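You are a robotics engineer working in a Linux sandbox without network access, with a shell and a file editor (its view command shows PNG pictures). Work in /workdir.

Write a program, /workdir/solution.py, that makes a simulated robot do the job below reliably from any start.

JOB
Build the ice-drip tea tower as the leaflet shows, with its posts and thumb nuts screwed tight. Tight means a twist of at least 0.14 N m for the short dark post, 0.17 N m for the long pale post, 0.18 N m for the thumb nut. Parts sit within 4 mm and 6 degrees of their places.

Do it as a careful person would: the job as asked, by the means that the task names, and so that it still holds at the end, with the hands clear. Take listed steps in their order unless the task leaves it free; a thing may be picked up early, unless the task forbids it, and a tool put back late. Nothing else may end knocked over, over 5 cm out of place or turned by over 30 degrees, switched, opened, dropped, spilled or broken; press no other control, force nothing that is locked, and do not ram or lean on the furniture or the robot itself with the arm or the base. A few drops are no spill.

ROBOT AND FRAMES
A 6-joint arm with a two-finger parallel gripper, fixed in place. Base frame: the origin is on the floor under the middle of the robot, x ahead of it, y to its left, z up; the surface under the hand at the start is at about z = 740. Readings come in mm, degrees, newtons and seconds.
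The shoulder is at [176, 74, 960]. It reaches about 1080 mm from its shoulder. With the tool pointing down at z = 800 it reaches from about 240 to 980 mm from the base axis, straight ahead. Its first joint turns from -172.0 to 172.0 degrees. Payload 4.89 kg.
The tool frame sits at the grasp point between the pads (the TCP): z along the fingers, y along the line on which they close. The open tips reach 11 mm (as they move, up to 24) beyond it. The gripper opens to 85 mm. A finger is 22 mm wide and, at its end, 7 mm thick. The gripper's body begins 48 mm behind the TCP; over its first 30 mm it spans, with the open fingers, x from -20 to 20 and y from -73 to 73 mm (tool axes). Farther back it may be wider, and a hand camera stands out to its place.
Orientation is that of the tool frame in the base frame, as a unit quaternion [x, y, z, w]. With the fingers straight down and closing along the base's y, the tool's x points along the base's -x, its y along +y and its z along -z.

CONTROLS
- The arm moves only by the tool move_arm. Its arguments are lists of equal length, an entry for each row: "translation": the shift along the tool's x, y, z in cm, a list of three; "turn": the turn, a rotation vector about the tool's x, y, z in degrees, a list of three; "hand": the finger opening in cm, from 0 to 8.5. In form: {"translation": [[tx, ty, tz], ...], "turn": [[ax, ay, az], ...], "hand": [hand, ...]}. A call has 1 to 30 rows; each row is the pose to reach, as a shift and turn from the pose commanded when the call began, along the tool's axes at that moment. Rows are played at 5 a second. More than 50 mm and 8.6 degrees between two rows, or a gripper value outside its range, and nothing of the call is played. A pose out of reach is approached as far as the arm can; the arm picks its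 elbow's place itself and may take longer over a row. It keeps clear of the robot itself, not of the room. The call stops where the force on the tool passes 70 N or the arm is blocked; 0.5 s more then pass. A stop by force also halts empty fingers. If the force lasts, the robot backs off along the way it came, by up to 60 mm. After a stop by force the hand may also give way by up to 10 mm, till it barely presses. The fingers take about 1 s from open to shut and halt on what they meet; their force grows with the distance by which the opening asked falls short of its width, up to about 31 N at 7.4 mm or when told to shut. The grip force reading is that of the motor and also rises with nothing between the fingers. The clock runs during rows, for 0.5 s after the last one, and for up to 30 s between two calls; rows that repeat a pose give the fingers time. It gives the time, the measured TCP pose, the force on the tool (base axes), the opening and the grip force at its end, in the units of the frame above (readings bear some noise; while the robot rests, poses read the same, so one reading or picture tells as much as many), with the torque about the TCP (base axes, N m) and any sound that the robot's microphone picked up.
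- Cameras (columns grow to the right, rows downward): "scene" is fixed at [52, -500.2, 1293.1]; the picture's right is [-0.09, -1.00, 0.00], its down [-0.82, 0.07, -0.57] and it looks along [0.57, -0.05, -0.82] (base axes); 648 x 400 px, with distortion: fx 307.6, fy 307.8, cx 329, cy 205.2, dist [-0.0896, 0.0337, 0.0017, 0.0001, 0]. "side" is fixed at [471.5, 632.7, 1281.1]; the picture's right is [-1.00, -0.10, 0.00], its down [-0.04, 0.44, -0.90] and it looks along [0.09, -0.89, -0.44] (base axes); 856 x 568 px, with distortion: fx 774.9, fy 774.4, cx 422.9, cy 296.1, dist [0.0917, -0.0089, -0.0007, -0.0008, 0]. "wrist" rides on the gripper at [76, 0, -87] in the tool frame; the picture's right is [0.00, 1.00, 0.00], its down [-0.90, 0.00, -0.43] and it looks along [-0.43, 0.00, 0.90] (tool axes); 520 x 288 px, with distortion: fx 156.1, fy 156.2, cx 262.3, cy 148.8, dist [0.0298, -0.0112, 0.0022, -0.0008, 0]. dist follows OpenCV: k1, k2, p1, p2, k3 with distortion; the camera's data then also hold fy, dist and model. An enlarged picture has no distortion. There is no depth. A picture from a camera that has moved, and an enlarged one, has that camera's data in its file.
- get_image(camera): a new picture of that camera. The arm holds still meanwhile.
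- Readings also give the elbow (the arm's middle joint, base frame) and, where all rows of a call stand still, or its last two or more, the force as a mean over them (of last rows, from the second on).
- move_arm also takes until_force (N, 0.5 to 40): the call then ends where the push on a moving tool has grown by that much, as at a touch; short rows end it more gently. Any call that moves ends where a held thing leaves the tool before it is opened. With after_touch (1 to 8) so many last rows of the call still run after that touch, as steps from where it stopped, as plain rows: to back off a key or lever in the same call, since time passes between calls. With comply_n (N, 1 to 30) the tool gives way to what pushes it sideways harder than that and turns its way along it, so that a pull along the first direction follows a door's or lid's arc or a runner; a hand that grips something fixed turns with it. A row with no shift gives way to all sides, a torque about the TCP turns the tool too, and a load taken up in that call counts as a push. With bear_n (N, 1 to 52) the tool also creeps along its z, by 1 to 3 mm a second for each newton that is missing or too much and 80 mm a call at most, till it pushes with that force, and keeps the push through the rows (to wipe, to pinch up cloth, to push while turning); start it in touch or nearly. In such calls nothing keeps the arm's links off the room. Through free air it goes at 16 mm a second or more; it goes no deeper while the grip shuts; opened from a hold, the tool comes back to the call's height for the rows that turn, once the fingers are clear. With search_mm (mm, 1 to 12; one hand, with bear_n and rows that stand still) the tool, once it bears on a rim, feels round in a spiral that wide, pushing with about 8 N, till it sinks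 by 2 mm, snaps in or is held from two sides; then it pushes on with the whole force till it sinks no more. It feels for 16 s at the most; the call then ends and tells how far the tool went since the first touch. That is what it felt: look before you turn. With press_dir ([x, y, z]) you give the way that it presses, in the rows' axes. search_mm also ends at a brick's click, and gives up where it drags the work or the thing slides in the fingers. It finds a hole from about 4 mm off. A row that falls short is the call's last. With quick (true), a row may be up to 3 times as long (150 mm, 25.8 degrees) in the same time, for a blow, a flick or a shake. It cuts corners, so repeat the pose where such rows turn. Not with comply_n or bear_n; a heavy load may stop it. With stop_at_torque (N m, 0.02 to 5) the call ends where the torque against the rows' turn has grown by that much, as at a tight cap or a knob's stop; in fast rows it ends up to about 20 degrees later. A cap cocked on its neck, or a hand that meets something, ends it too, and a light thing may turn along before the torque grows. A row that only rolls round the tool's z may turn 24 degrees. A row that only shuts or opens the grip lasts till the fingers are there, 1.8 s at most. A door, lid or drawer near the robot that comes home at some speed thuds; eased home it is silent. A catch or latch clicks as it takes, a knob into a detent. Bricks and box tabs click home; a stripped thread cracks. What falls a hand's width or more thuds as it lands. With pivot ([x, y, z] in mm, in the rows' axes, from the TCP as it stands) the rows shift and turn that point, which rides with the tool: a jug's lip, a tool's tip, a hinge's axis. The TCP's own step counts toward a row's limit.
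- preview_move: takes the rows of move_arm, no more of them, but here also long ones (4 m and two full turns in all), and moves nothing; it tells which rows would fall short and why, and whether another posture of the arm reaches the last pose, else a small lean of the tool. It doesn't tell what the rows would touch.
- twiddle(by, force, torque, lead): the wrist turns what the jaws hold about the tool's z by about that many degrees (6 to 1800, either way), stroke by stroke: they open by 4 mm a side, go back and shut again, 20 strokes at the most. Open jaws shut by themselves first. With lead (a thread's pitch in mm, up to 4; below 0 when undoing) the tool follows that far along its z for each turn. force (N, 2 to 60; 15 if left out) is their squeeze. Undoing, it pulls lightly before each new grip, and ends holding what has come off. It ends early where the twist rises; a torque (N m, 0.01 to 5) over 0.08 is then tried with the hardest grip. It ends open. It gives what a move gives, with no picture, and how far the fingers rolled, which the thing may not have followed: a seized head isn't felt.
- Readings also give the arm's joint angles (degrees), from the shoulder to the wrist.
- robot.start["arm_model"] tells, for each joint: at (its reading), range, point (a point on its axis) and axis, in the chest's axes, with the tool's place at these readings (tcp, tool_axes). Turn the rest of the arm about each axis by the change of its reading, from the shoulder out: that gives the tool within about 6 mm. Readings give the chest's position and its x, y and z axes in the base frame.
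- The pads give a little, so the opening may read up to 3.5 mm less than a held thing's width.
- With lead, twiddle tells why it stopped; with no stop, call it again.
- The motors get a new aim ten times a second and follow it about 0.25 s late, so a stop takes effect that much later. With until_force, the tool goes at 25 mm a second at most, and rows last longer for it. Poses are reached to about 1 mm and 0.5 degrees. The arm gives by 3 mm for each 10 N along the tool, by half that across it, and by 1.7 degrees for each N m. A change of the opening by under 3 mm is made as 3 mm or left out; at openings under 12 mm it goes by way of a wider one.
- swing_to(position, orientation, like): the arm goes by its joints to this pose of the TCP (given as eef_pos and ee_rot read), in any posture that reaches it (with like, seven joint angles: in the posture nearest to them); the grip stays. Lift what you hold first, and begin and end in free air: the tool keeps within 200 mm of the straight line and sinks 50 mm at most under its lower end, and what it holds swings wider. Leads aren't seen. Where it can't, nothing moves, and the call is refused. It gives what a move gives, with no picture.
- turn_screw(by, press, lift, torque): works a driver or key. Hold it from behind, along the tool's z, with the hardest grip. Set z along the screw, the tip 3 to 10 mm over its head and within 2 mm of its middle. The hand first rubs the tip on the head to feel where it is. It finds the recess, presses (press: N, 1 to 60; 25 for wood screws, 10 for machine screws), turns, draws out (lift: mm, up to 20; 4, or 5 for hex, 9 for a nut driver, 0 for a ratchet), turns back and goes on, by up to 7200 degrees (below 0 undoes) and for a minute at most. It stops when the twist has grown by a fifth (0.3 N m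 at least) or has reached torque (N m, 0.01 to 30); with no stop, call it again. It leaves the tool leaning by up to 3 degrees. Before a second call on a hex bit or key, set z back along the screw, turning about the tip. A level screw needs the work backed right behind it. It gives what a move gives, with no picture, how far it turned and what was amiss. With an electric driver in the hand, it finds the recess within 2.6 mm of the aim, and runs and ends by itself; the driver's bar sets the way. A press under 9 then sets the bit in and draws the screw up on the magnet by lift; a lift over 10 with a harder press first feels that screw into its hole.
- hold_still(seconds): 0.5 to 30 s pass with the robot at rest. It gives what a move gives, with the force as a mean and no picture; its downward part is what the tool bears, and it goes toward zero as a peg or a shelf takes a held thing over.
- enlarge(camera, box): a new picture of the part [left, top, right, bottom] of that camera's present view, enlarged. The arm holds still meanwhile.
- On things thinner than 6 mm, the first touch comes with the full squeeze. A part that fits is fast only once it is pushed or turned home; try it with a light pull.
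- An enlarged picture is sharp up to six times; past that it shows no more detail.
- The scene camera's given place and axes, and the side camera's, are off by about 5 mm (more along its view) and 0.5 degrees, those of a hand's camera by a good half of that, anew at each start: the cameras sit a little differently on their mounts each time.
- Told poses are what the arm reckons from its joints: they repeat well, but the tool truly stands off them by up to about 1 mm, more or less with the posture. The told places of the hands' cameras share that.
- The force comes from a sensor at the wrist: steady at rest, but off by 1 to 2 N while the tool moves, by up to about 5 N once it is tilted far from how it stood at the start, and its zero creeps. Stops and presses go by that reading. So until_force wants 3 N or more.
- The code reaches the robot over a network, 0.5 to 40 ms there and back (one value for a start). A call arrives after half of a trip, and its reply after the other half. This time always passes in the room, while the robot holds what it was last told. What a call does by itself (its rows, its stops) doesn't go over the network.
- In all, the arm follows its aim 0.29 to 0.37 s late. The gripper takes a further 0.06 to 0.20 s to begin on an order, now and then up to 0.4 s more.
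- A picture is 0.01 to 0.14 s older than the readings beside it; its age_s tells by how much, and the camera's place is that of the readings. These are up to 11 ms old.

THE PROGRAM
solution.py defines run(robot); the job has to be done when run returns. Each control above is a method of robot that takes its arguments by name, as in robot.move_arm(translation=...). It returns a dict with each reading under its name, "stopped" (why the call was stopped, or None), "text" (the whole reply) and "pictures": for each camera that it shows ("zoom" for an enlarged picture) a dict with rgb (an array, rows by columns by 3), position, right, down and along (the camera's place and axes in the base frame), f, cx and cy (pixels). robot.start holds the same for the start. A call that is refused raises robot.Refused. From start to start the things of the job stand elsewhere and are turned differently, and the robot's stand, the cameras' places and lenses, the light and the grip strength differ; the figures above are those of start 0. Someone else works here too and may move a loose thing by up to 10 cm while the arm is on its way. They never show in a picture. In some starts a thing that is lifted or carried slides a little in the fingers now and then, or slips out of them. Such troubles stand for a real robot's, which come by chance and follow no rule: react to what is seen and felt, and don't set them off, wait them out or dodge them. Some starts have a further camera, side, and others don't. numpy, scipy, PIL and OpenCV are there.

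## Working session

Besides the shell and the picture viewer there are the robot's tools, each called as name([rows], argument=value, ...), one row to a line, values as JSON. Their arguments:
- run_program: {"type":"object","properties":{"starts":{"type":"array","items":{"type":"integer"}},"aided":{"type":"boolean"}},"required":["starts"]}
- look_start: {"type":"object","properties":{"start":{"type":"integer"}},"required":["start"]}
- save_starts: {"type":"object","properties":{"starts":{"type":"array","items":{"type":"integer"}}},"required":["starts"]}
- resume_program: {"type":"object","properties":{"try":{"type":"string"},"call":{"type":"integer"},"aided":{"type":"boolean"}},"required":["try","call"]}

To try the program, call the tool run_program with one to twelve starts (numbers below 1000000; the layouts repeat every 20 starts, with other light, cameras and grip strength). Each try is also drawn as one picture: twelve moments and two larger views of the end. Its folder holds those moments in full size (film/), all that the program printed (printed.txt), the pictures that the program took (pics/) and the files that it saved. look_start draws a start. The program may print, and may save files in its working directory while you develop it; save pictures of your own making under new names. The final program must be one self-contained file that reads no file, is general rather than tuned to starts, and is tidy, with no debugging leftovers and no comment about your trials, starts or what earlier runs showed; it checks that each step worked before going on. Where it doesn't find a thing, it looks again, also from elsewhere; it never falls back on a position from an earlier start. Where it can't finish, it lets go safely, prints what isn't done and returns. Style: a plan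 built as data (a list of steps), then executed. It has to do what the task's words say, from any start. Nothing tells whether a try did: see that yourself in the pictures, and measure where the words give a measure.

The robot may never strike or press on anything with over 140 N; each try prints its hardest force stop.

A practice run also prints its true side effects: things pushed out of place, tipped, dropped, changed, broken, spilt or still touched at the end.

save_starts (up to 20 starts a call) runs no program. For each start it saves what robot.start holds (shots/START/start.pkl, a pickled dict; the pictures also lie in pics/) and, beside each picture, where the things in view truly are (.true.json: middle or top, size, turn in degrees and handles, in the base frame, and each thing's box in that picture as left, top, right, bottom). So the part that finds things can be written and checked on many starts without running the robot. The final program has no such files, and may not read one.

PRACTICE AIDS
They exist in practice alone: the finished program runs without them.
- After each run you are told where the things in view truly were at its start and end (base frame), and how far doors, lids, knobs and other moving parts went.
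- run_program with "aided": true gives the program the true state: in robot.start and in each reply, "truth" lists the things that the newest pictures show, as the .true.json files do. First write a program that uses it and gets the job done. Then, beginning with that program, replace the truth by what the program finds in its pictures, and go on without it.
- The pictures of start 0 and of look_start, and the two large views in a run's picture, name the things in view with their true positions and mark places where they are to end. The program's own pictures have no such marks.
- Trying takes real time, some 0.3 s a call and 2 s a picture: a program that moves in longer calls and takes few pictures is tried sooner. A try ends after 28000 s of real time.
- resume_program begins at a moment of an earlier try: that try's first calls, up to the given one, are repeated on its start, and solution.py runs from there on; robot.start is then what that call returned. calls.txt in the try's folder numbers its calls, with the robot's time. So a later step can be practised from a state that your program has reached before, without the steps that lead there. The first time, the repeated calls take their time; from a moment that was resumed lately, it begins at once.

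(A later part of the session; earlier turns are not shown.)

```bash
cd /workdir && cat src/a_geom.py src/b_arm.py src/c_shapes.py
```

```text
import collections
import functools
import itertools

import cv2
import numpy as np
from scipy import ndimage
from scipy.spatial.transform import Rotation

# ----------------------------------------------------------------------------
# Geometry: millimetres, degrees, 4 x 4 poses
# ----------------------------------------------------------------------------

X, Y, Z = np.eye(3)
TABLE = 740.0


def unit(v):
    v = np.asarray(v, float)
    return v / np.linalg.norm(v, axis=-1, keepdims=True)


def turn(vector):
    """Rotation matrix of a rotation vector in degrees."""
    return cv2.Rodrigues(np.radians(np.asarray(vector, float)))[0]


def turn_vector(rotation):
    return Rotation.from_matrix(rotation[:3, :3]).as_rotvec(degrees=True)


def pose(position=(0, 0, 0), rotation=None):
    t = np.eye(4)
    t[:3, 3] = position
    if rotation is not None:
        t[:3, :3] = rotation
    return t


def inverse(t):
    return np.linalg.inv(t)


def apply(t, points):
    return np.asarray(points, float) @ t[:3, :3].T + t[:3, 3]


def shifted(t, vector):
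    return pose(t[:3, 3] + vector, t[:3, :3])


def heading(angle):
    return np.array([np.cos(np.radians(angle)), np.sin(np.radians(angle)), 0.0])


def bearing(v):
    return float(np.degrees(np.arctan2(v[1], v[0])))


def wrap(angle, period=360.0):
    return (angle + period / 2) % period - period / 2


def angle_between(a, b):
    return float(np.degrees(np.arccos(np.clip(unit(a) @ unit(b), -1, 1))))


def flat_distance(a, b):
    return float(np.hypot(a[0] - b[0], a[1] - b[1]))


def hand_axes(yaw, lean=0.0):
    """Tool axes: fingers down, the camera facing `yaw`, the tips leaning that way by `lean`."""
    return turn(Z * yaw) @ turn(Y * (180.0 - lean))


# ----------------------------------------------------------------------------
# The arm
# ----------------------------------------------------------------------------

class Kinematics:
    """Closed-form kinematics of the arm in its elbow-up posture, sized from the robot's own model."""

    def __init__(self, start):
        model = start['arm_model']
        points = np.array(model['point']) + start['chest position']
        side = np.array(model['axis'][1])
        self.origin = points[0]
        self.upper = np.linalg.norm(np.cross(points[3] - points[1], side))
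        self.fore = np.linalg.norm(np.cross(points[4] - points[3], side))
        self.offset = (points[5] - points[0]) @ side
        self.elbow_offset = (points[3] - points[0]) @ side
        tcp = np.array(model['tcp']) + start['chest position']
        self.link = abs((tcp - points[5]) @ model['axis'][5])
        self.length = (tcp - points[5]) @ model['axis'][6]
        self.limits = np.array(model['range'])[[0, 1, 3, 4, 5, 6]]
        self.limits[0, 0] = -108.0      # farther round, the forearm would meet the robot's camera mast

    def forward(self, q):
        """The tool's pose, and the elbow and the three wrist joints' places."""
        swing = turn(Z * q[0])
        ahead, side = swing[:, 0], swing[:, 1]
        a, b = np.radians([q[1], q[1] + q[2]])
        elbow = self.origin + self.elbow_offset * side + self.upper * (np.sin(a) * ahead + np.cos(a) * Z)
        first = elbow + self.fore * (np.sin(b) * ahead + np.cos(b) * Z)
        second = first + (self.offset - self.elbow_offset) * side
        pitched = swing @ turn(Y * (q[1] + q[2] - q[3]))
        third = second + self.link * pitched[:, 0]
        axes = pitched @ turn(X * (90 - q[4])) @ turn(Y * 180) @ turn(Z * q[5])
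        return pose(third + self.length * axes[:, 2], axes), np.array([elbow, first, second, third])

    def solve(self, tool, margin=4.0):
        """Joint angles for a tool pose, or None where it is out of easy reach."""
        axis = tool[:3, 2]
        wrist = tool[:3, 3] - self.length * axis - self.origin
        radius = np.hypot(wrist[0], wrist[1])
        if radius < self.offset + 130:
            return None
        q0 = bearing(wrist) - np.degrees(np.arcsin(self.offset / radius))
        ahead, side = heading(q0), heading(q0 + 90)
        link = np.cross(axis, side)
        if np.linalg.norm(link) < 0.4:
            return None
        link = unit(link)
        pitch = np.degrees(np.arctan2(-link[2], link @ ahead))
        x, z = (wrist - self.link * link) @ ahead, (wrist - self.link * link)[2]
        bend = (x * x + z * z - self.upper ** 2 - self.fore ** 2) / (2 * self.upper * self.fore)
        if abs(bend) > np.cos(np.radians(10 + 2 * margin)):
            return None
        q2 = np.arccos(bend)
        q1 = np.arctan2(x, z) - np.arctan2(self.fore * np.sin(q2), self.upper + self.fore * bend)
        q1, q2 = np.degrees([q1, q2])
        q4 = np.degrees(np.arccos(np.clip(axis @ side, -1, 1)))
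        q = np.array([q0, q1, q2, q1 + q2 - pitch, q4, 0.0])
        q[5] = bearing(self.forward(q)[0][:3, :3].T @ tool[:3, 0])
        inside = np.all(q > self.limits[:, 0] + margin) and np.all(q < self.limits[:, 1] - margin)
        return q if inside else None


class Arm:
    """Moves the tool through absolute poses and keeps the latest readings."""

    def __init__(self, robot):
        self.robot = robot
        self.kin = Kinematics(robot.start)
        self.hand = float(min(robot.start['opening'], 85.0))
        self.note(robot.start)
        self.aim = self.tool.copy()

    def note(self, reply):
        self.tool = pose(reply['eef_pos'], Rotation.from_quat(reply['ee_rot']).as_matrix())
        self.opening = reply['opening']
        return reply

    def play(self, poses, hand=None, **options):
        """One call through these poses. Returns the reason why it ended early, or None."""
        if hand is not None:
            self.hand = float(np.clip(hand, 0, 85))
        steps = [inverse(self.aim) @ p for p in poses]
        reply = self.note(self.robot.move_arm(
            translation=[(s[:3, 3] / 10).tolist() for s in steps],
            turn=[turn_vector(s).tolist() for s in steps],
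            hand=[self.hand / 10] * len(steps), **options))
        off = inverse(poses[-1]) @ self.tool
        astray = np.linalg.norm(off[:3, 3]) > 2.5 or np.linalg.norm(turn_vector(off)) > 1.0
        stop = reply['stopped'] or reply.get('out of reach, approached as far as the arm can')
        self.aim = self.tool.copy() if stop or astray or 'bear_n' in options else poses[-1]
        return stop

    def follow(self, poses, hand=None, **options):
        """Plays any number of poses, in as many calls as it takes."""
        for first in range(0, len(poses), 20):
            stop = self.play(poses[first:first + 20], hand, **options)
            if stop:
                return stop
        return None

    @staticmethod
    def line(start, end, step=45.0, angle=8.0):
        shift, spin = end[:3, 3] - start[:3, 3], turn_vector(inverse(start) @ end)
        count = int(max(1, np.ceil(np.linalg.norm(shift) / step), np.ceil(np.linalg.norm(spin) / angle)))
        return [pose(start[:3, 3] + shift * s, start[:3, :3] @ turn(spin * s))
                for s in np.arange(1, count + 1) / count]

    def arc(self, start, end):
        """Poses between two reachable ones, with all joints turning evenly."""
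        a, b = self.kin.solve(start, -3.0), self.kin.solve(end, -3.0)
        if a is None or b is None:
            return self.line(start, end)
        count = 1
        while True:
            poses = [self.kin.forward(a + (b - a) * s)[0] for s in np.arange(1, count) / count] + [end]
            steps = [inverse(p) @ n for p, n in zip([start] + poses, poses)]
            size = max(max(np.linalg.norm(s[:3, 3]) / 47, np.linalg.norm(turn_vector(s)) / 8.2) for s in steps)
            if size <= 1 and np.abs(b - a).max() <= 12 * count:
                return poses
            count = max(count + 1, int(count * size))

    def move(self, target, hand=None, step=45.0, **options):
        return self.follow(self.line(self.aim, target, step), hand, **options)

    def twiddle(self, **options):
        """Turns what lies between the fingers. Returns how far they rolled, and whether the torque was reached."""
        reply = self.note(self.robot.twiddle(**options))
        self.aim, self.hand = self.tool.copy(), self.opening
        return abs(reply['fingers rolled']), 'torque asked for' in (reply['stopped'] or '')

    @property
    def gripping(self):
        return self.opening > self.hand + 2.5

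    def corrected(self, target):
        """The pose to ask for, so that the tool ends at the target despite its present error."""
        axes = self.aim[:3, :3] @ self.tool[:3, :3].T @ target[:3, :3]
        return pose(target[:3, 3] + (self.aim - self.tool)[:3, 3], axes)


# ----------------------------------------------------------------------------
# Shapes: stacks of prisms and cylinders, with the edges that a camera can see
# ----------------------------------------------------------------------------

def polygon(radius, corners, phase=0.0):
    return np.array([radius * heading(phase + 360.0 * i / corners)[:2] for i in range(corners)])


def rectangle(length, width):
    return np.array([[1, 1], [-1, 1], [-1, -1], [1, -1]]) * [length / 2, width / 2]


def prism_planes(corners, bottom, top):
    """Rows (a, b, c, d) with a x + b y + c z + d <= 0 inside the prism."""
    sides = np.roll(corners, -1, 0) - corners
    normals = unit(np.c_[sides[:, 1], -sides[:, 0]])
    walls = np.c_[normals, np.zeros(len(corners)), -(normals * corners).sum(1)]
    return np.vstack([walls, [0, 0, 1, -top], [0, 0, -1, bottom]])


def hidden(points, eye, solids, slack=0.6):
    """Which points lie behind or inside one of the convex solids, seen from the eye."""
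    result = np.zeros(len(points), bool)
    for planes in solids:
        here = points @ planes[:, :3].T + planes[:, 3] + slack
        there = planes[:, :3] @ eye + planes[:, 3] + slack
        crossing = here / np.where(np.abs(here - there) < 1e-9, 1e-9, here - there)
        enter = np.where(here > 0, np.where(there > 0, 2.0, crossing), 0.0).max(1)
        leave = np.where((here <= 0) & (there > 0), crossing, 1.0).min(1)
        result |= enter < leave
    return result


class Shape:
    """A thing's form. The origin is the middle of its foot, and z runs up its axis."""

    def __init__(self, spacing=3.0):
        self.spacing = spacing
        self.samples = np.zeros((0, 4, 3))      # point, tangent, and the two adjoining faces' normals
        self.skin = np.zeros((0, 2, 3))         # point and normal
        self.cylinders, self.solids = [], []
        self.corners = np.zeros((0, 3))
        self.height = self.radius = 0.0

    def add_edge(self, points, tangents, first, second):
        self.samples = np.vstack([self.samples, np.stack(np.broadcast_arrays(points, tangents, first, second), 1)])

    def add_skin(self, points, normals):
        self.skin = np.vstack([self.skin, np.stack(np.broadcast_arrays(points, normals), 1)])

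    def along(self, a, b):
        count = max(2, int(np.linalg.norm(b - a) / self.spacing))
        return a + (b - a) * ((np.arange(count) + 0.5) / count)[:, None]

    def around(self, radius):
        count = max(8, int(2 * np.pi * radius / self.spacing))
        return np.c_[polygon(1.0, count), np.zeros(count)]

    def circle(self, radius, z, face=None, wall=True, x=0.0):
        """A circular edge, seen where its flat face or its outer wall faces the camera."""
        out = self.around(radius)
        first = out if face is None else face * Z
        self.add_edge(out * radius + [x, 0, z], np.cross(Z, out), first, out if wall else first)
        return self

    def hole(self, radius, z, face=1, x=0.0):
        return self.circle(radius, z, face, False, x)

    def add_solid(self, corners, bottom, top):
        self.solids.append(prism_planes(corners, bottom, top))
        self.corners = np.vstack([self.corners] + [np.c_[corners, np.full(len(corners), z)] for z in (bottom, top)])
        self.height = max(self.height, top)
        self.radius = max(self.radius, np.linalg.norm(corners, axis=1).max())

    def cylinder(self, radius, bottom, top, ends=(-1, 1), x=0.0, skin=True):
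        self.add_solid(polygon(radius, 16) + [x, 0], bottom, top)
        self.cylinders.append((radius, self.along(np.array([x, 0, bottom]), np.array([x, 0, top]))))
        for face in ends:
            self.circle(radius, top if face > 0 else bottom, face, x=x)
        if skin:
            out = self.around(radius)[::3]
            for z in np.linspace(bottom, top, 2 + int(np.ceil((top - bottom) / 14)))[1:-1]:
                self.add_skin(out * radius + [x, 0, z], out)
        return self

    def face(self, radius, z, side=1):
        """Points on a flat ring that show the thing's colour."""
        self.add_skin(self.around(radius)[::2] * radius + Z * z, side * Z)
        return self

    def prism(self, corners, bottom, top, skin=True):
        self.add_solid(corners, bottom, top)
        normals = self.solids[-1][:len(corners), :3]
        points = np.c_[corners, np.zeros(len(corners))]
        for i, (a, b) in enumerate(zip(points, np.roll(points, -1, 0))):
            self.add_edge(self.along(a, b) + Z * top, unit(b - a), normals[i], Z)
            self.add_edge(self.along(a, b) + Z * bottom, unit(b - a), normals[i], -Z)
            self.add_edge(self.along(a + Z * bottom, a + Z * top), Z, normals[i], normals[i - 1])
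            if skin:
                self.add_skin(self.along((a + b) / 2 + Z * bottom, (a + b) / 2 + Z * top)[1::3], normals[i])
        return self

    def board(self, length, width, bottom, top, rows=2):
        self.prism(rectangle(length, width), bottom, top, skin=False)
        spots = np.array([[x * length, y * width, 0]
                          for x in np.linspace(-0.45, 0.45, 10) for y in np.linspace(-0.4, 0.4, rows)])
        self.add_skin(spots + Z * top, Z)
        self.add_skin(spots + Z * bottom, -Z)
        return self

    def join(self, other, place):
        """Adds the edges and the bulk of another shape that stands upright at this place."""
        self.samples = np.vstack([self.samples, other.samples @ place[:3, :3].T + np.outer([1, 0, 0, 0], place[:3, 3])])
        self.cylinders += [(radius, apply(place, axis)) for radius, axis in other.cylinders]
        self.solids += other.placed(place)
        self.corners = np.vstack([self.corners, apply(place, other.corners)])
        self.height, self.radius = self.corners[:, 2].max(), max(self.radius, other.radius)

    def edges(self, place, eye, covers=()):
        """Points and tangents of the edges seen from the eye when the thing is at this place."""
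        local = apply(inverse(place), eye)
        point, tangent, first, second = self.samples.transpose(1, 0, 2)
        rays = unit(local - point)
        facing = np.maximum((rays * first).sum(1), (rays * second).sum(1)) > 0.08
        points, tangents = [point[facing]], [tangent[facing]]
        for radius, axis in self.cylinders:
            out = (local - axis[0]) * [1, 1, 0]
            distance = np.linalg.norm(out)
            if distance > radius * 1.05:
                slant = radius / distance
                for side in (-1, 1):
                    outline = slant * out + side * np.sqrt(1 - slant ** 2) * np.cross(Z, out)
                    points.append(axis + radius * outline / distance)
                    tangents.append(np.broadcast_to(Z, axis.shape))
        points, tangents = np.vstack(points), np.vstack(tangents)
        seen = ~hidden(points, local, self.solids)
        points, tangents = apply(place, points[seen]), tangents[seen] @ place[:3, :3].T
        seen = ~hidden(points, eye, covers, -1.0)
        return points[seen], tangents[seen]

    def surface(self, place, eye, covers=()):
        """Points of the thing's surface seen from the eye."""
        local = apply(inverse(place), eye)
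        point, normal = self.skin.transpose(1, 0, 2)
        point = point[(unit(local - point) * normal).sum(1) > 0.3]
        point = apply(place, point[~hidden(point, local, self.solids)])
        return point[~hidden(point, eye, covers, -1.0)]

    def placed(self, place):
        return [planes @ inverse(place) for planes in self.solids]


STUD = 75.0         # the studs' distance from the tower's axis
BASE_TOP = 24.0
FOOT = 12.0         # the length of a post's brass foot


def post_shape(length):
    corners = polygon(14.43, 6, 30)
    shape = Shape().prism(corners, 0, length).cylinder(3.9, length, length + 19, (), skin=False)
    points = np.c_[corners, np.full(6, FOOT)]
    for a, b, normal in zip(points, np.roll(points, -1, 0), shape.solids[0][:, :3]):
        shape.add_edge(shape.along(a, b), unit(b - a), normal, normal)
    return shape.hole(3.1, length + 20).face(9, length).hole(4.5, 0, -1)


def glass_shape(bottom, top, bore, marks):
    shape = Shape().cylinder(28, bottom + 2, top).cylinder(26, bottom, bottom + 0.5, (-1,), skin=False)
    for z in marks:
        shape.circle(27.9, z)
    return shape.hole(bore, top).face(12, top).face(18, bottom, -1)


def nut_shape():
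    shape = Shape(2.0).cylinder(14.2, 0, 13.5, (-1,)).cylinder(12.2, 16.9, 17, (1,), skin=False)
    return shape.face(8, 17).face(9, 0, -1).hole(4.5, 0, -1)


def needle_shape():
    shape = Shape(2.0).cylinder(9.9, 83.6, 98, (-1,)).cylinder(9.25, 101.9, 102, (1,), skin=False).face(5, 102)
    shape.cylinder(3, 4, 84, (), skin=False)
    shape.spacing = 0.6
    return shape.cylinder(2.5, 0, 1, (-1,), skin=False)


def leaflet_shape():
    """The leaflet, with the wedge that it leans on."""
    shape = Shape(8.0).board(300, 420, 0, 2, rows=8)
    wedge = prism_planes(np.array([[150, -2], [-150, -2], [75, -130]]), -210, 210)
    shape.solids.append(wedge[:, [0, 2, 1, 3]])
    return shape


SHAPES = {
    'base': Shape(5.0).board(204, 116, 0, BASE_TOP).hole(29.5, BASE_TOP)
    .cylinder(3.9, BASE_TOP, 33, (), STUD, False).hole(3.1, 34, x=STUD)
    .cylinder(3.9, BASE_TOP, 33, (), -STUD, False).hole(3.1, 34, x=-STUD),
    'shelf': Shape(4.0).board(192, 54, 0, 10).hole(15.2, 10).hole(4.8, 10, x=STUD).hole(4.8, 10, x=-STUD),
    'rack': Shape(5.0).board(230, 68, 0, 32).hole(9, 32, x=-15).hole(9, 32, x=75),
    'pedestal': Shape(20.0).board(280, 340, 0, 100),
    'leaflet': leaflet_shape(),
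    'dark post': post_shape(78),
    'pale post': post_shape(94),
    'beaker': glass_shape(0, 66, 25.8, (18, 36, 54)),
    'ice funnel': glass_shape(26, 92, 25.3, (45, 63, 81)).cylinder(7.5, 0, 26, (), skin=False),
    'leaf funnel': Shape().cylinder(24, 26, 72).hole(21.3, 72).cylinder(7.5, 0, 26, (), skin=False),
    'ring': Shape().cylinder(21, 9, 18).cylinder(14.5, 0, 9, (), skin=False).hole(10.5, 18).face(16, 18)
    .face(18, 9, -1).hole(8.3, 0, -1).hole(12.5, 0, -1),
    'basket': Shape().cylinder(24.5, 28, 36).cylinder(20, 4, 28, ()).cylinder(17.6, 0, 1, (-1,), skin=False)
    .hole(18.9, 36).face(21.7, 36).face(11, 0, -1),
    'plate': Shape().cylinder(22, 7, 16).cylinder(17.5, 0, 7, (), skin=False).hole(18, 16).face(20, 16).face(16, 16)
    .face(12, 0, -1).hole(16, 0, -1),
    'lid': Shape().cylinder(28, 7, 17).cylinder(24.3, 0, 7, (), skin=False).hole(7, 17).face(20, 17)
    .face(15, 0, -1).hole(22.5, 0, -1),
    'nut': nut_shape(),
    'needle': needle_shape(),
}
```

```bash
cd /workdir && cat src/h_work.py
```

```text
# ----------------------------------------------------------------------------
# Getting about and looking
# ----------------------------------------------------------------------------

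class Trouble(Exception):
    """A move or a check that did not turn out as it should."""


SURVEY_BOX = [110, 0, 414, 168]
SURVEY_LEVEL = TABLE + 330


class Scout:
    """Moves the hand about above the things and keeps track of where they are."""

    def __init__(self, robot):
        self.robot = robot
        self.arm = Arm(robot)
        self.kin = self.arm.kin
        self.camera = Camera(robot, self.arm)
        self.room = Room(self.kin)
        self.finder = None
        self.held = self.hold = None        # the part in the fingers, and its pose in the tool frame
        self.snags = []                     # hand poses that could not be reached

    def azimuth(self, point):
        return bearing(point - self.kin.origin)

    def lifted(self, tool, opening, part=None, hold=None):
        return shifted(tool, Z * max(0.0, self.room.travel_rise(tool, opening, part, hold)))

    def route(self, target, opening):
        """Poses that lead up, over everything and down to the target, if need be nearer to the robot; or None."""
        load = max(opening, self.arm.opening), self.held, self.hold
        first, last = self.lifted(self.arm.aim, *load), self.lifted(target, *load)
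        facing = self.azimuth(first[:3, 3] / 2 + last[:3, 3] / 2)
        home = pose(self.kin.origin * [1, 1, 0] + heading(facing) * 480 + Z * SURVEY_LEVEL, hand_axes(facing))
        for corners in ([first, last], [first, home, last]):
            level = [first] + [tool for a, b in zip(corners, corners[1:]) for tool in self.arm.arc(a, b)]
            heights = np.array([self.lifted(tool, *load)[2, 3] for tool in level])
            heights[1:-1] = ndimage.maximum_filter1d(heights, 3)[1:-1]
            heights = np.minimum(np.maximum.accumulate(heights), np.maximum.accumulate(heights[::-1])[::-1])
            stops = [self.arm.aim] + [shifted(t, Z * (z - t[2, 3])) for t, z in zip(level, heights)] + [target]
            if all(self.kin.solve(tool, -1.0) is not None for tool in stops[1:]):
                return [tool for a, b in zip(stops, stops[1:]) if not np.allclose(a, b, atol=0.02)
                        for tool in self.arm.line(a, b, 48.0, 8.4)]
        return None

    def go(self, poses, opening=None):
        """Plays a move that should meet nothing."""
        if stop := self.arm.follow(poses, opening):
            if self.held is None or self.arm.gripping:
                self.snags.append(poses[-1])
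            raise Trouble(f'the arm was stopped ({stop})')

    def snagged(self, tool):
        """Whether the way down to a pose like this one was barred before."""
        return any(flat_distance(snag[:, 3], tool[:, 3]) < 30 and np.linalg.norm(turn_vector(inverse(snag) @ tool)) < 10
                   for snag in self.snags)

    def move(self, target, step=45.0, opening=None):
        self.go(self.arm.line(self.arm.aim, target, step), opening)

    def travel(self, target, opening=None):
        """Takes the hand to the target; an empty one is set to the opening on the way."""
        poses = self.route(target, self.arm.opening if opening is None else opening)
        if poses is None:
            self.snags.append(target)
            raise Trouble('no way leads there')
        self.go(poses + [target], opening)

    def within_reach(self, tool):
        """The pose, with the wrist leaned toward the robot as far as it takes to reach it."""
        axis = heading(self.azimuth(tool[:3, 3]) - 90)
        leaned = (pose(tool[:3, 3], turn(axis * lean) @ tool[:3, :3]) for lean in range(0, 49, 3))
        return next((other for other in leaned if self.kin.solve(other, -0.5) is not None), tool)

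    def rise(self):
        """Lifts the hand clear of all things."""
        for _ in range(3):
            top = self.lifted(self.arm.aim, self.arm.opening, self.held, self.hold)
            stops = [self.arm.aim] + [self.within_reach(tool) for tool in self.arm.line(self.arm.aim, top, 25)]
            self.go([tool for a, b in zip(stops, stops[1:]) for tool in self.arm.line(a, b)])
            if np.allclose(stops[-1], top):
                return

    def viewpoint(self, point, height, turned, slant):
        """A hand pose from which the camera looks down on the point, its side turned by about this angle, or None."""
        facing = self.azimuth(point)
        screens = [solid for thing in self.room.things if clearance(point, thing.solids) > 30 for solid in thing.solids]
        leans = [np.zeros(3)] + [size * heading(facing + side) for side in (-90, 180, 90, 0) for size in (15, 30)]
        for solids, lean, extra in itertools.product((screens, ()), leans, (0, 30, -30)):
            axes = turn(lean) @ hand_axes(facing + turned + extra, slant)
            tool = self.lifted(pose(point - axes[:, 2] * height, axes), 85)
            if (self.kin.solve(tool) is not None and not self.snagged(tool)
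                    and not hidden(point[None], (tool @ self.camera.on_tool)[:3, 3], solids, -8.0)[0]
                    and self.room.fits(tool, 85, 12) and self.route(tool, 85) is not None):
                return tool
        return None

    def close_views(self, point, turns, height=170.0, radius=105.0, slant=0.0):
        """Pictures of all within the radius of the point, from several sides."""
        views = []
        for turned in turns:
            if (tool := self.viewpoint(point, height, turned, slant)) is not None:
                self.travel(tool)
                views.append(self.camera.frame(point, radius))
        return views

    def scan_table(self):
        """Pictures from high up that together show the table twice over, as far as the arm could reach."""
        places = GRID[::4, ::4]
        radius = np.linalg.norm((places - self.kin.origin)[..., :2], axis=-1)
        centre = self.kin.origin * [1, 1, 0] + Z * SURVEY_LEVEL
        pool = [self.lifted(pose(centre + heading(a) * r, hand_axes(a, lean)), 85)
                for r, lean, stride in ((400, 0, 20), (590, 0, 15), (760, 14, 12)) for a in range(-140, 100, stride)]
        pool = [(tool, self.camera.footprint(tool, SURVEY_BOX, places)) for tool in pool
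                if self.kin.solve(tool) is not None and not self.snagged(tool)]
        views, seen = [], np.zeros(radius.shape)
        grey, under = table_chroma(self.camera.whole.rgb), (GRID - self.robot.start['eef_pos'])[..., :2]
        votes = table_votes(self.camera.whole, grey) * 0.2 * (np.linalg.norm(under, axis=-1) < 400)
        while len(views) < 24:
            top = table_top(votes)[::4, ::4]
            wanted = np.where(top, ramp(seen, 2, 0), 0.3 * (seen == 0) * ndimage.binary_dilation(top, iterations=8))
            wanted = wanted * (radius > 270) * (radius < 1040)
            gains = np.array([wanted[shown].sum() for _, shown in pool])
            if gains.max() < 22:
                break
            way = np.array([flat_distance(tool[:3, 3], self.arm.aim[:3, 3]) for tool, _ in pool])
            tool, shown = pool.pop(int((gains / (way + 250) ** 2 * (gains >= 22)).argmax()))
            if self.route(tool, 85) is not None:
                self.travel(tool, 85)
                views.append(self.camera.take(SURVEY_BOX))
                seen += shown
                votes += table_votes(views[-1], grey)
        if not views:
            raise Trouble('the table is not to be seen')
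        grey = table_chroma(np.vstack([view.rgb for view in views]))
        self.finder = Finder(grey, table_top(sum(table_votes(view, grey) for view in views)))
        return views

    def survey(self):
        """Finds the base, calibrates the camera on it, and then finds everything else. Returns the base."""
        self.room.things.clear()
        self.camera.mount[:] = np.eye(4)
        self.move(shifted(self.arm.aim, Z * max(0, SURVEY_LEVEL - self.arm.aim[2, 3])), opening=85)
        views = self.scan_table()
        self.finder.inventory(views, self.room.things, [KINDS['base'], KINDS['leaflet']], 0.3)
        if not self.room.named('base'):
            raise Trouble('the base is not to be seen')
        base = self.room.named('base')[0]
        close = self.close_views(base.middle, (-120, -30, 60, 140))
        self.camera.agree_with_arm(views + close)
        showing = self.finder.best_views(base.middle, views) + close
        seeming = [self.finder.seek(base.kind, base.place, [view], [], 27).place for view in showing]
        base.place = calibrate(self.camera.mount, base.shape, base.place, showing, seeming)
        if support(base.shape, base.place, close)[0] < 0.6:
            raise Trouble('the pictures of the base do not agree')
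        self.take_stock(views + close, KINDS.values())
        return base

    def adopt(self, finds, least):
        """Adds to the things those finds that score so much, that are missing and that have room, the best first."""
        for find in sorted(finds, key=lambda find: -find.score):
            if find.score > least and self.room.lacks(find.kind) and not self.room.taken(find):
                self.room.things.append(find)

    def look_for(self, kind, spot, guesses, radius):
        """Looks for a missing part around the spot, and closer at what may be it. Returns what it has found."""
        views, finds = self.close_views(spot, (-50, 50), 130 + 0.6 * radius, radius), []
        for find in self.finder.locate(kind, views, self.room.things, (spot, radius), guesses):
            if not any(other.score > LIKELY + 0.08 for other in finds):
                closer = self.close_views(find.middle, (-110, 0, 110), 130, 50 + kind.shape.radius, 20)
                closer += views if len(closer) < 2 else []
                finds += self.finder.scrutinize(find, closer, self.room.things)[:1]
        self.adopt(finds, LIKELY)
        return finds

    def take_stock(self, views, kinds, finds=()):
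        """Adds the missing things of these kinds, looking closer wherever the pictures leave a doubt."""
        finds = list(finds)
        for doubt in self.finder.inventory(views, self.room.things, kinds, LIKELY):
            if doubt.name != 'leaflet' and self.room.lacks(doubt.kind) and not self.room.taken(doubt):
                finds += self.look_for(doubt.kind, doubt.middle, [doubt.place], 100)
        self.adopt(finds, 0.3)

    def find_again(self, part, guesses=()):
        """Looks for a part that is not where it was: nearby first, then all over the table."""
        self.rise()
        self.room.things[:] = self.room.apart_from(part)
        finds = self.look_for(part.kind, part.middle, [part.place, *guesses], 170)
        if not any(find in self.room.things for find in finds):
            self.take_stock(self.scan_table(), [part.kind], finds)

    def recheck(self, things):
        """Looks whether these things are still in their places, and finds those again that are not."""
        views, gone = self.scan_table(), []
        for thing in things:
            others = self.room.apart_from(thing)
            bulk = [solid for other in others for solid in other.solids]
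            showing = [view for view in self.finder.best_views(thing.middle, views, 6)
                       if not hidden(thing.middle[None] + Z * thing.shape.height / 2, view.eye, bulk)[0]]
            if showing:
                found = self.finder.seek(thing.kind, thing.place, showing[:3], others, 12)
                thing.place = found.place if found.score > 0.3 else thing.place
                gone += [thing] * (found.score <= 0.3)
        self.room.things[:] = self.room.apart_from(*gone)
        for thing in sorted(gone, key=lambda thing: -thing.shape.radius):
            self.find_again(thing)
```

```bash
cd /workdir && cat src/i_hand.py
```

```text
# ----------------------------------------------------------------------------
# Choosing grasps
# ----------------------------------------------------------------------------

# How a part is taken: its width; the height on its axis at which the pads meet it when it stands, and how far the
# tips reach past that; whether that is on a flange, past which they must not reach; the like height when it lies on
# its side or upside down; how far the hand may lean while it puts the part in its place.
Grip = collections.namedtuple('Grip', 'width station depth on_flange fallen_station most_skew')
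GRIPS = {
    'dark post': Grip(25, 60, 14, False, 50, 3),
    'pale post': Grip(25, 76, 14, False, 58, 3),
    'nut': Grip(28, 9, 6, False, 10, 3),
    'shelf': Grip(54, 5, 8.5, True, 5, 37),
    'beaker': Grip(56, 52, 10, False, 40, 25),
    'ice funnel': Grip(56, 78, 10, False, 62, 56),
    'leaf funnel': Grip(48, 60, 9, False, 50, 56),
    'basket': Grip(49, 32, 2.7, True, 31, 14),
    'ring': Grip(42, 13.5, 3, True, 13.5, 14),
    'plate': Grip(44, 11.5, 2.5, True, 11.5, 14),
    'lid': Grip(56, 12, 3.5, True, 12, 14),
    'needle': Grip(20, 93, 7, True, 98, 56),
}
MARGINS = {15.0: 0, 9.0: 12, 5.0: 35, 2.5: 90}     # room around the hand, and what having so little of it costs
LEANS = (0, 12, -12, 24, -24, 36, -36, 45, -45, 54, -54)


def squared(hold, part):
    """The pose that a part takes between the shut pads: in their middle and square to them."""
    axis = unit(hold[:3, 2] * [1, 0, 1])
    spin = 30 if 'post' in part.name and not part.lying else 0
    return pose(hold[:3, 3] * [1, 0, 1], np.column_stack([np.cross(Y, axis), Y, axis]) @ turn(Z * spin))


class Grasp:
    """One way to take a part.

    The hand has a yaw and a lean. It may be shifted along the part, grip shallower, or be rolled about the part's axis.
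    """

    def __init__(self, part, yaw, lean, along=0.0, shallower=0.0, roll=0.0):
        self.part, self.yaw, self.lean = part, yaw, lean
        self.variant = along, shallower, roll
        grip = GRIPS[part.name]
        self.width, point, depth = grip.width, [along, 0, grip.station], grip.depth - shallower
        if part.fallen:
            point, depth = [0, 0, grip.fallen_station + along], min(12, grip.fallen_station - 6) - shallower
            self.width *= 1.155 if 'post' in part.name else 1
        point, tip = apply(part.place, point), tip_reach(self.width)
        axes = turn(part.place[:3, 2] * roll) @ hand_axes(yaw, lean)
        tool = pose(point - axes @ [-5 * np.sign(lean), 0, tip - depth], axes)
        floor = (part.corners[:, 2].min() if part.fallen else TABLE) + 2.3
        if grip.on_flange and not part.fallen and abs(lean) <= grip.most_skew:
            floor = max(floor, point[2] - depth)
        tips = apply(tool, np.c_[rectangle(22, self.width + 28), np.full(4, tip)])
        self.tool = shifted(tool, Z * max(0.0, floor - tips[:, 2].min()))
        self.hold = squared(inverse(self.tool) @ part.place, part)
        self.skew = angle_between(-axes[:, 2], part.place[:3, 2])
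        self.opening = min(85.0, self.width + 20)
        self.cost = None

    def renewed(self):
        """The like grasp on the part as it is placed now."""
        yaw = min(grasp_yaws(self.part, self.yaw), key=lambda other: abs(wrap(other - self.yaw)))
        grasp = Grasp(self.part, yaw, self.lean, *self.variant)
        grasp.opening = self.opening
        return grasp


def grasp_yaws(part, start):
    """The hand's yaws with which the pads meet the part squarely."""
    if part.name == 'shelf':
        return bearing(part.place[:3, 0]) + np.array([0, 180])
    if part.lying:
        return bearing(part.place[:3, 2]) + np.array([0, 180])
    if 'post' in part.name:
        return bearing(part.place[:3, 1]) + np.arange(0, 360, 60)
    return start + np.arange(0, 360, 15)


def spins(part, place):
    """The places that differ from this one only by a turn that makes no difference for the part."""
    stride = 180 if part.name == 'shelf' or abs(place[2, 2]) < 0.94 else 15
    return [place @ pose(rotation=turn(Z * angle)) for angle in range(0, 360, stride)]


def best_of(options, extra_cost):
    """The cheapest of these (cost, option) pairs once the dearer-to-find extra cost is added, and its cost."""
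    best, least = None, np.inf
    for cost, option in sorted(options, key=lambda pair: pair[0]):
        if cost >= least:
            break
        cost += extra_cost(option)
        if cost < least:
            best, least = option, cost
    return best, least


class Planner(Scout):
    """Chooses grasps, and spots to stand a part on where it cannot go straight to its seat."""

    def room_cost(self, tool, opening, part, hold=None):
        """What the tightness of this pose costs; infinite where the hand cannot go there from above."""
        if self.kin.solve(tool) is None:
            return np.inf
        for margin, cost in MARGINS.items():
            if self.room.fits(tool, opening, margin, part, hold is not None):
                lifted = self.lifted(tool, opening, part, inverse(tool) @ part.place if hold is None else hold)
                return np.inf if self.kin.solve(lifted, 1.0) is None else cost + 200 * self.snagged(tool)
        return np.inf

    def wrist_cost(self, tool):
        joints = self.kin.solve(tool)
        if joints is None:
            return np.inf
        return 0.04 * abs(joints[5]) + 0.3 * abs(joints[4] - 90) * (abs(joints[4] - 90) > 30)

    def placing(self, part, hold, place, width):
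        """The best hand pose that puts the held part at the place, and its cost."""
        tools = [spun @ inverse(hold) for spun in spins(part, place)]
        return best_of([(self.wrist_cost(tool), tool) for tool in tools],
                       lambda tool: self.room_cost(tool, min(85, width + 12), part, hold))

    def grasps(self, part):
        """All ways to take the part, each with a first estimate of its cost."""
        variants, rolls = [(0, 0)], [0]
        if part.name == 'shelf':
            variants += [(20, 0), (-20, 0), (44, 4.8), (-44, 4.8), (70, 4.8), (-70, 4.8)]
        elif part.lying and part.shape.height > 60:
            variants += [(4, 0), (-4, 0)] if part.name == 'needle' else [(12, 0), (-12, 0), (12, 7)]
        if part.lying and not part.kind.symmetry:
            rolls += [12, -12] if part.shape.radius < 23 else [12, -12, 24, -24]
        yaws, options = grasp_yaws(part, self.azimuth(part.middle)), []
        for yaw, lean, (along, shallower), roll in itertools.product(yaws, LEANS, variants, rolls):
            grasp = Grasp(part, yaw, lean, along, shallower, roll)
            oddness = abs(lean) + 0.6 * abs(along) + 3 * max(0, abs(along) - 44) + 3 * shallower + 7 * abs(roll)
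            options.append((self.wrist_cost(grasp.tool) + oddness, grasp))
        return [] if part.name == 'shelf' and part.fallen else options

    def grasp_cost(self, grasp):
        """What the tightness around the grasp costs. Narrows the opening where that helps."""
        if grasp.cost is None:
            grasp.cost = self.room_cost(grasp.tool, grasp.opening, grasp.part)
            narrow = min(85, grasp.width + 12)
            if grasp.cost > 8 and (cost := 8 + self.room_cost(grasp.tool, narrow, grasp.part)) < grasp.cost:
                grasp.cost, grasp.opening = cost, narrow
        return grasp.cost

    def carrying(self, options, place):
        """The best of these grasps for carrying the part to the place, and the cost of that."""
        def cost(grasp):
            here = self.grasp_cost(grasp)
            return here if here == np.inf else here + self.placing(grasp.part, grasp.hold, place, grasp.width)[1]
        return best_of(options, cost)

    def direct_grasp(self, part, seat):
        """The best grasp with which the part can go straight to its seat, and its cost."""
        options = [(cost + grasp.skew, grasp) for cost, grasp in self.grasps(part)]
        return self.carrying([pair for pair in options if pair[1].skew <= GRIPS[part.name].most_skew], seat)

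    @staticmethod
    def righting(options):
        """Those of the grasps with which the part can be stood upright, a steep hand costing extra."""
        return [(cost + grasp.skew + 2 * max(0, grasp.skew - 55), grasp) for cost, grasp in options if grasp.skew < 80]

    def free_spots(self, part, count=6):
        """Spots on the table with room around them and within easy reach, the best first."""
        inset = CELL * ndimage.distance_transform_edt(self.finder.cells)[::5, ::5]
        spots, inset = GRID[::5, ::5][inset > 56], inset[inset > 56]
        free = np.full(len(spots), np.inf)
        for thing in self.room.apart_from(part):
            height = 15 if thing.name == 'leaflet' else thing.middle[2] - TABLE
            free = np.minimum(free, clearance(spots + Z * height, thing.solids) - 0.2 * height)
        x, y, _ = (spots - self.kin.origin).T
        cost = (0.1 * np.linalg.norm(spots - part.middle, axis=1) + 1.5 * np.maximum(0, 110 - free)
                + 0.5 * np.maximum(0, np.abs(np.hypot(x, y) - 600) - 130) + 0.4 * np.maximum(0, 150 - inset)
                + 3 * np.maximum(0, self.kin.limits[0, 0] + 30 - np.degrees(np.arctan2(y, x))))
        chosen = []
        for i in np.argsort(cost):
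            if free[i] > part.shape.radius + 20 and all(flat_distance(spots[i], spot) > 90 for spot in chosen):
                chosen.append(spots[i])
            if len(chosen) == count:
                break
        return chosen

    def standing_places(self, part):
        if part.name == 'needle':
            return [rack.place @ pose([-93, 0, RAISED['needle']]) for rack in self.room.named('rack')]
        return [pose(spot, turn(Z * self.azimuth(spot))) for spot in self.free_spots(part)]

    def fallen_places(self, part):
        """Places at free spots for a fallen part. One that is upside down goes on its side, or topples on."""
        tilts = [part.tilt] if part.tilt < 100 else [76 if GRIPS[part.name].on_flange else 90, 180]
        for tilt, spot, turned in itertools.product(tilts, self.free_spots(part), (180, 130, 230, 90, 270, 0)):
            place = resting(part.kind, spot, self.azimuth(spot) + turned, tilt)
            if needed_rise(apply(place, part.shape.corners) + Z, self.room.apart_from(part), 15, 0) <= 0:
                yield place

    @staticmethod
    def supposing(part, place, question):
        """The question's answer if the part were at the place."""
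        actual, part.place = part.place, place
        try:
            return question()
        finally:
            part.place = actual

    def next_move(self, part, seat):
        """The cost of getting the part to its seat, the grasp to use now, and the place to put it at on the way."""
        grasp, cost = self.direct_grasp(part, seat)
        best = cost, grasp, None
        options = self.grasps(part) if cost > 90 else []
        for rank, place in enumerate(self.standing_places(part) if options else ()):
            grasp, cost = self.carrying(self.righting(options), place)
            cost += 60 + 5 * rank
            if cost < best[0]:
                cost += self.supposing(part, place, lambda: self.direct_grasp(part, seat)[1])
                best = min(best, (cost, grasp, place), key=lambda move: move[0])
        for place in self.fallen_places(part) if part.fallen else ():
            if best[0] < 260:
                break
            grasp, cost = self.carrying(options, place)
            if cost < np.inf:
                then = self.supposing(part, place, lambda: best_of(self.righting(self.grasps(part)), self.grasp_cost))
                best = min(best, (cost + 120 + min(then[1], 500), grasp, place), key=lambda move: move[0])
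        return best

    def pushing(self, part, way, distance):
        """The best hand pose from which shut fingers can push the part so far along the way, and its cost."""
        frame, options = pose(part.middle, turn(Z * bearing(way))), []
        corners = apply(inverse(frame), part.corners)
        low, high = corners.min(0), corners.max(0)
        for turned, lean, aside in itertools.product(range(0, 360, 30), (0, 20, -20, 40, -40), (0, 6, -6)):
            axes = hand_axes(turned, lean)
            hand = (np.vstack(hand_points(0)) - Z * tip_reach(0)) @ axes.T + Y * aside
            up = low[2] + 3 - hand[:, 2].min()
            meeting = hand[(hand[:, 2] + up < high[2] + 3) & (hand[:, 1] > low[1] - 5) & (hand[:, 1] < high[1] + 5)]
            tool = frame @ pose([low[0] - 6 - meeting[:, 0].max(), aside, up], axes) @ pose(-Z * tip_reach(0))
            options.append((self.wrist_cost(tool) + abs(lean) + 10 * abs(aside), tool))

        def cost(tool):
            start = self.room_cost(tool, 0, part)
            return start if start == np.inf else start + max(
                self.room_cost(shifted(tool, way * distance * share), 0, part, np.eye(4)) for share in (0.5, 1))
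        return best_of(options, cost)

    def best_push(self, part):
        """A hand pose and a shift of it that bring the part to where it can be taken, or else elsewhere; or None."""
        pushes, bulk = [], [solid for thing in self.room.apart_from(part) for solid in thing.solids]
        for angle, distance in itertools.product(range(0, 360, 15), (40, 80, 130)):
            way = heading(bearing(part.place[:3, 2]) + angle)
            path = np.vstack([part.corners + Z + way * far for far in range(10, distance + 11, 10)])
            if clearance(path, bulk).min() > -1 and self.finder.on_table(part.middle + way * (distance + 100)):
                tool, cost = self.pushing(part, way, distance)
                if tool is not None:
                    taking = self.supposing(part, shifted(part.place, way * distance),
                                            lambda: best_of(self.grasps(part), self.grasp_cost)[1])
                    cost += min(taking + 0.4 * distance, 600 - 2 * distance) + 30 * abs(heading(angle)[1])
                    pushes.append((cost, tool, way * distance))
        return min(pushes, key=lambda push: push[0])[1:] if pushes else None


# ----------------------------------------------------------------------------
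# Taking parts and putting them down
# ----------------------------------------------------------------------------

PINCH = pose(Z * 15)    # about where the pads bear on a part, in the tool frame


class Handler(Planner):
    """Takes parts, follows them in the fingers and sets them down."""

    def __init__(self, robot):
        super().__init__(robot)
        self.width = 0.0    # of the part in the fingers
        self.source = None  # the place that it was taken from

    def confirm(self, part, margin):
        """Fits the loose part to a new picture; tells whether it is there."""
        view = self.camera.frame(part.corners, margin)
        others = self.room.apart_from(part)
        found = self.finder.seek(part.kind, part.place, [view], others, 12)
        share, count = support(part.shape, found.place, [view], solids_near(others, part.middle))
        if found.score < 0.3 and (share < 0.55 or count < 30):
            return False
        part.place, part.score = found.place, found.score
        return True

    def take(self, grasp):
        """Takes the part. Returns False, with the hand still empty, where it is gone or something is in the way."""
        part = grasp.part
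        self.travel(self.lifted(grasp.tool, grasp.opening), grasp.opening)
        lowest = apply(grasp.tool, hand_points(round(grasp.opening))[0])[:, 2].min()
        for above in (max(1.0, part.corners[:, 2].max() + 14 - lowest), 0.0):
            if not self.confirm(part, 20):
                return False
            grasp = grasp.renewed()
            if above:
                self.move(shifted(grasp.tool, Z * above), 25)
            elif self.arm.move(grasp.tool, step=5, until_force=5) or self.arm.tool[2, 3] > grasp.tool[2, 3] + 4:
                self.snags.append(grasp.tool)
                return False
        if not self.confirm(part, 10):
            return False
        grasp = grasp.renewed()
        if np.linalg.norm(grasp.tool[:3, 3] - self.arm.tool[:3, 3]) > 1.0:
            self.move(grasp.tool)
        self.arm.play([self.arm.aim], grasp.width - 9)
        if not grasp.width - 5 < self.arm.opening < grasp.width + 2:
            raise Trouble(f'the fingers did not close on the {part.name} as they should')
        self.held, self.hold, self.width = part, squared(inverse(self.arm.tool) @ part.place, part), grasp.width
        self.source = self.arm.tool @ self.hold
        return True

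    def push(self, part):
        """Pushes a part that the hand cannot get round to a better spot."""
        if (push := self.best_push(part)) is None:
            raise Trouble(f'the hand finds no way to take the {part.name}')
        tool, shift = push
        self.travel(self.lifted(tool, 0), 0)
        self.move(shifted(tool, Z * (np.ptp(part.corners[:, 2]) + 10)), 25)
        if self.arm.move(tool, step=5, until_force=5):
            self.snags.append(tool)
        else:
            self.arm.move(shifted(tool, shift), step=4, until_force=6)
            self.move(shifted(self.arm.aim, -5 * unit(shift)))
        self.rise()
        self.arm.play([self.arm.aim], 85)

    def follow_load(self, view):
        """Fits the held part to the picture, where it may have slid or swung in the fingers. Tells whether it fits."""
        tool, part = self.arm.tool, self.held
        part.place, pinch = tool @ self.hold, tool @ PINCH
        covers = solids_near(self.room.apart_from(part), part.middle)
        usual = support(part.shape, part.place, [view], covers)[1]

        def fitted(change, slack=2.0):
            place = nudged(part.place, pinch, change)
            place = refine(part.shape, place, [view], [0.3, 0.3, slack, 0.7, slack / 2, 0], pinch, covers)
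            change = inverse(pinch) @ place @ inverse(part.place) @ pinch
            doubt = np.abs(np.r_[change[:3, 3], turn_vector(change)]) @ [0.03, 0.03, 0.008, 0.008, 0.016, 0]
            share, count = support(part.shape, place, [view], covers)
            return share * min(1.0, count / (0.85 * usual + 1)) - doubt - 0.03 * (slack > 1), place

        fits = [fitted(np.zeros(6), 0.4)] + [fitted([0, 0, 0, lean, 0, 0]) for lean in (-3, 3)]
        for slides, swings in ((range(-3, 10, 3), range(-8, 9, 4)), (range(-9, 16, 4), range(-18, 19, 6))):
            fits += [fitted([0, 0, slide, 0, swing, 0]) for slide in slides for swing in swings]
            score, place = max(fits, key=lambda fit: fit[0])
            if score > 0.42:
                break
        if score > 0.3:
            part.place, self.hold = place, inverse(tool) @ place
        return score > 0.3

    def watch_load(self, points=(), margin=15, strict=True):
        """Takes a picture of the held part and the points, and updates how the part is held."""
        if not self.arm.gripping:
            raise Trouble(f'the {self.held.name} slipped out of the fingers')
        corners = apply(self.arm.tool @ self.hold, self.held.shape.corners)
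        view = self.camera.frame(np.vstack([corners, *points]), margin)
        if not self.follow_load(view) and strict:
            raise Trouble(f'the {self.held.name} does not sit in the fingers as it was taken')
        return view

    def lower(self, tool, entry):
        """Lowers the hand toward this pose till it bears, slowly where the part may meet something."""
        aim, heights, height = self.arm.corrected(tool), [], self.arm.tool[2, 3] - tool[2, 3]
        while height > -8:
            height -= 1.2 if height < 10 or entry - 4 < height < entry + 6 else 4
            heights.append(height)
        self.arm.follow([shifted(aim, Z * h) for h in heights], until_force=4)

    def let_go(self):
        self.held.place = self.arm.tool @ self.hold
        for gap in (2, 12):
            self.arm.play([self.arm.aim], self.width + gap)
        self.held = self.hold = None

    def park(self, places):
        """Sets the held part down at the first of these places that the hand can get to, or else where it came from."""
        part = self.held
        tools = (self.placing(part, self.hold, place, self.width)[0] for place in places + [self.source])
        tool = next((tool for tool in tools if tool is not None), None)
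        if tool is None:
            raise Trouble(f'there is no room to set the {part.name} down')
        place = tool @ self.hold
        entry = 27 if part.name == 'needle' and place[2, 2] > 0.9 else 0
        self.travel(shifted(tool, Z * (entry + 25)))
        self.watch_load(strict=False)
        tool = place @ inverse(self.hold)
        self.move(shifted(tool, Z * (entry + 12)))
        self.lower(tool, entry)
        self.let_go()
        self.rise()
        part.place = place
```

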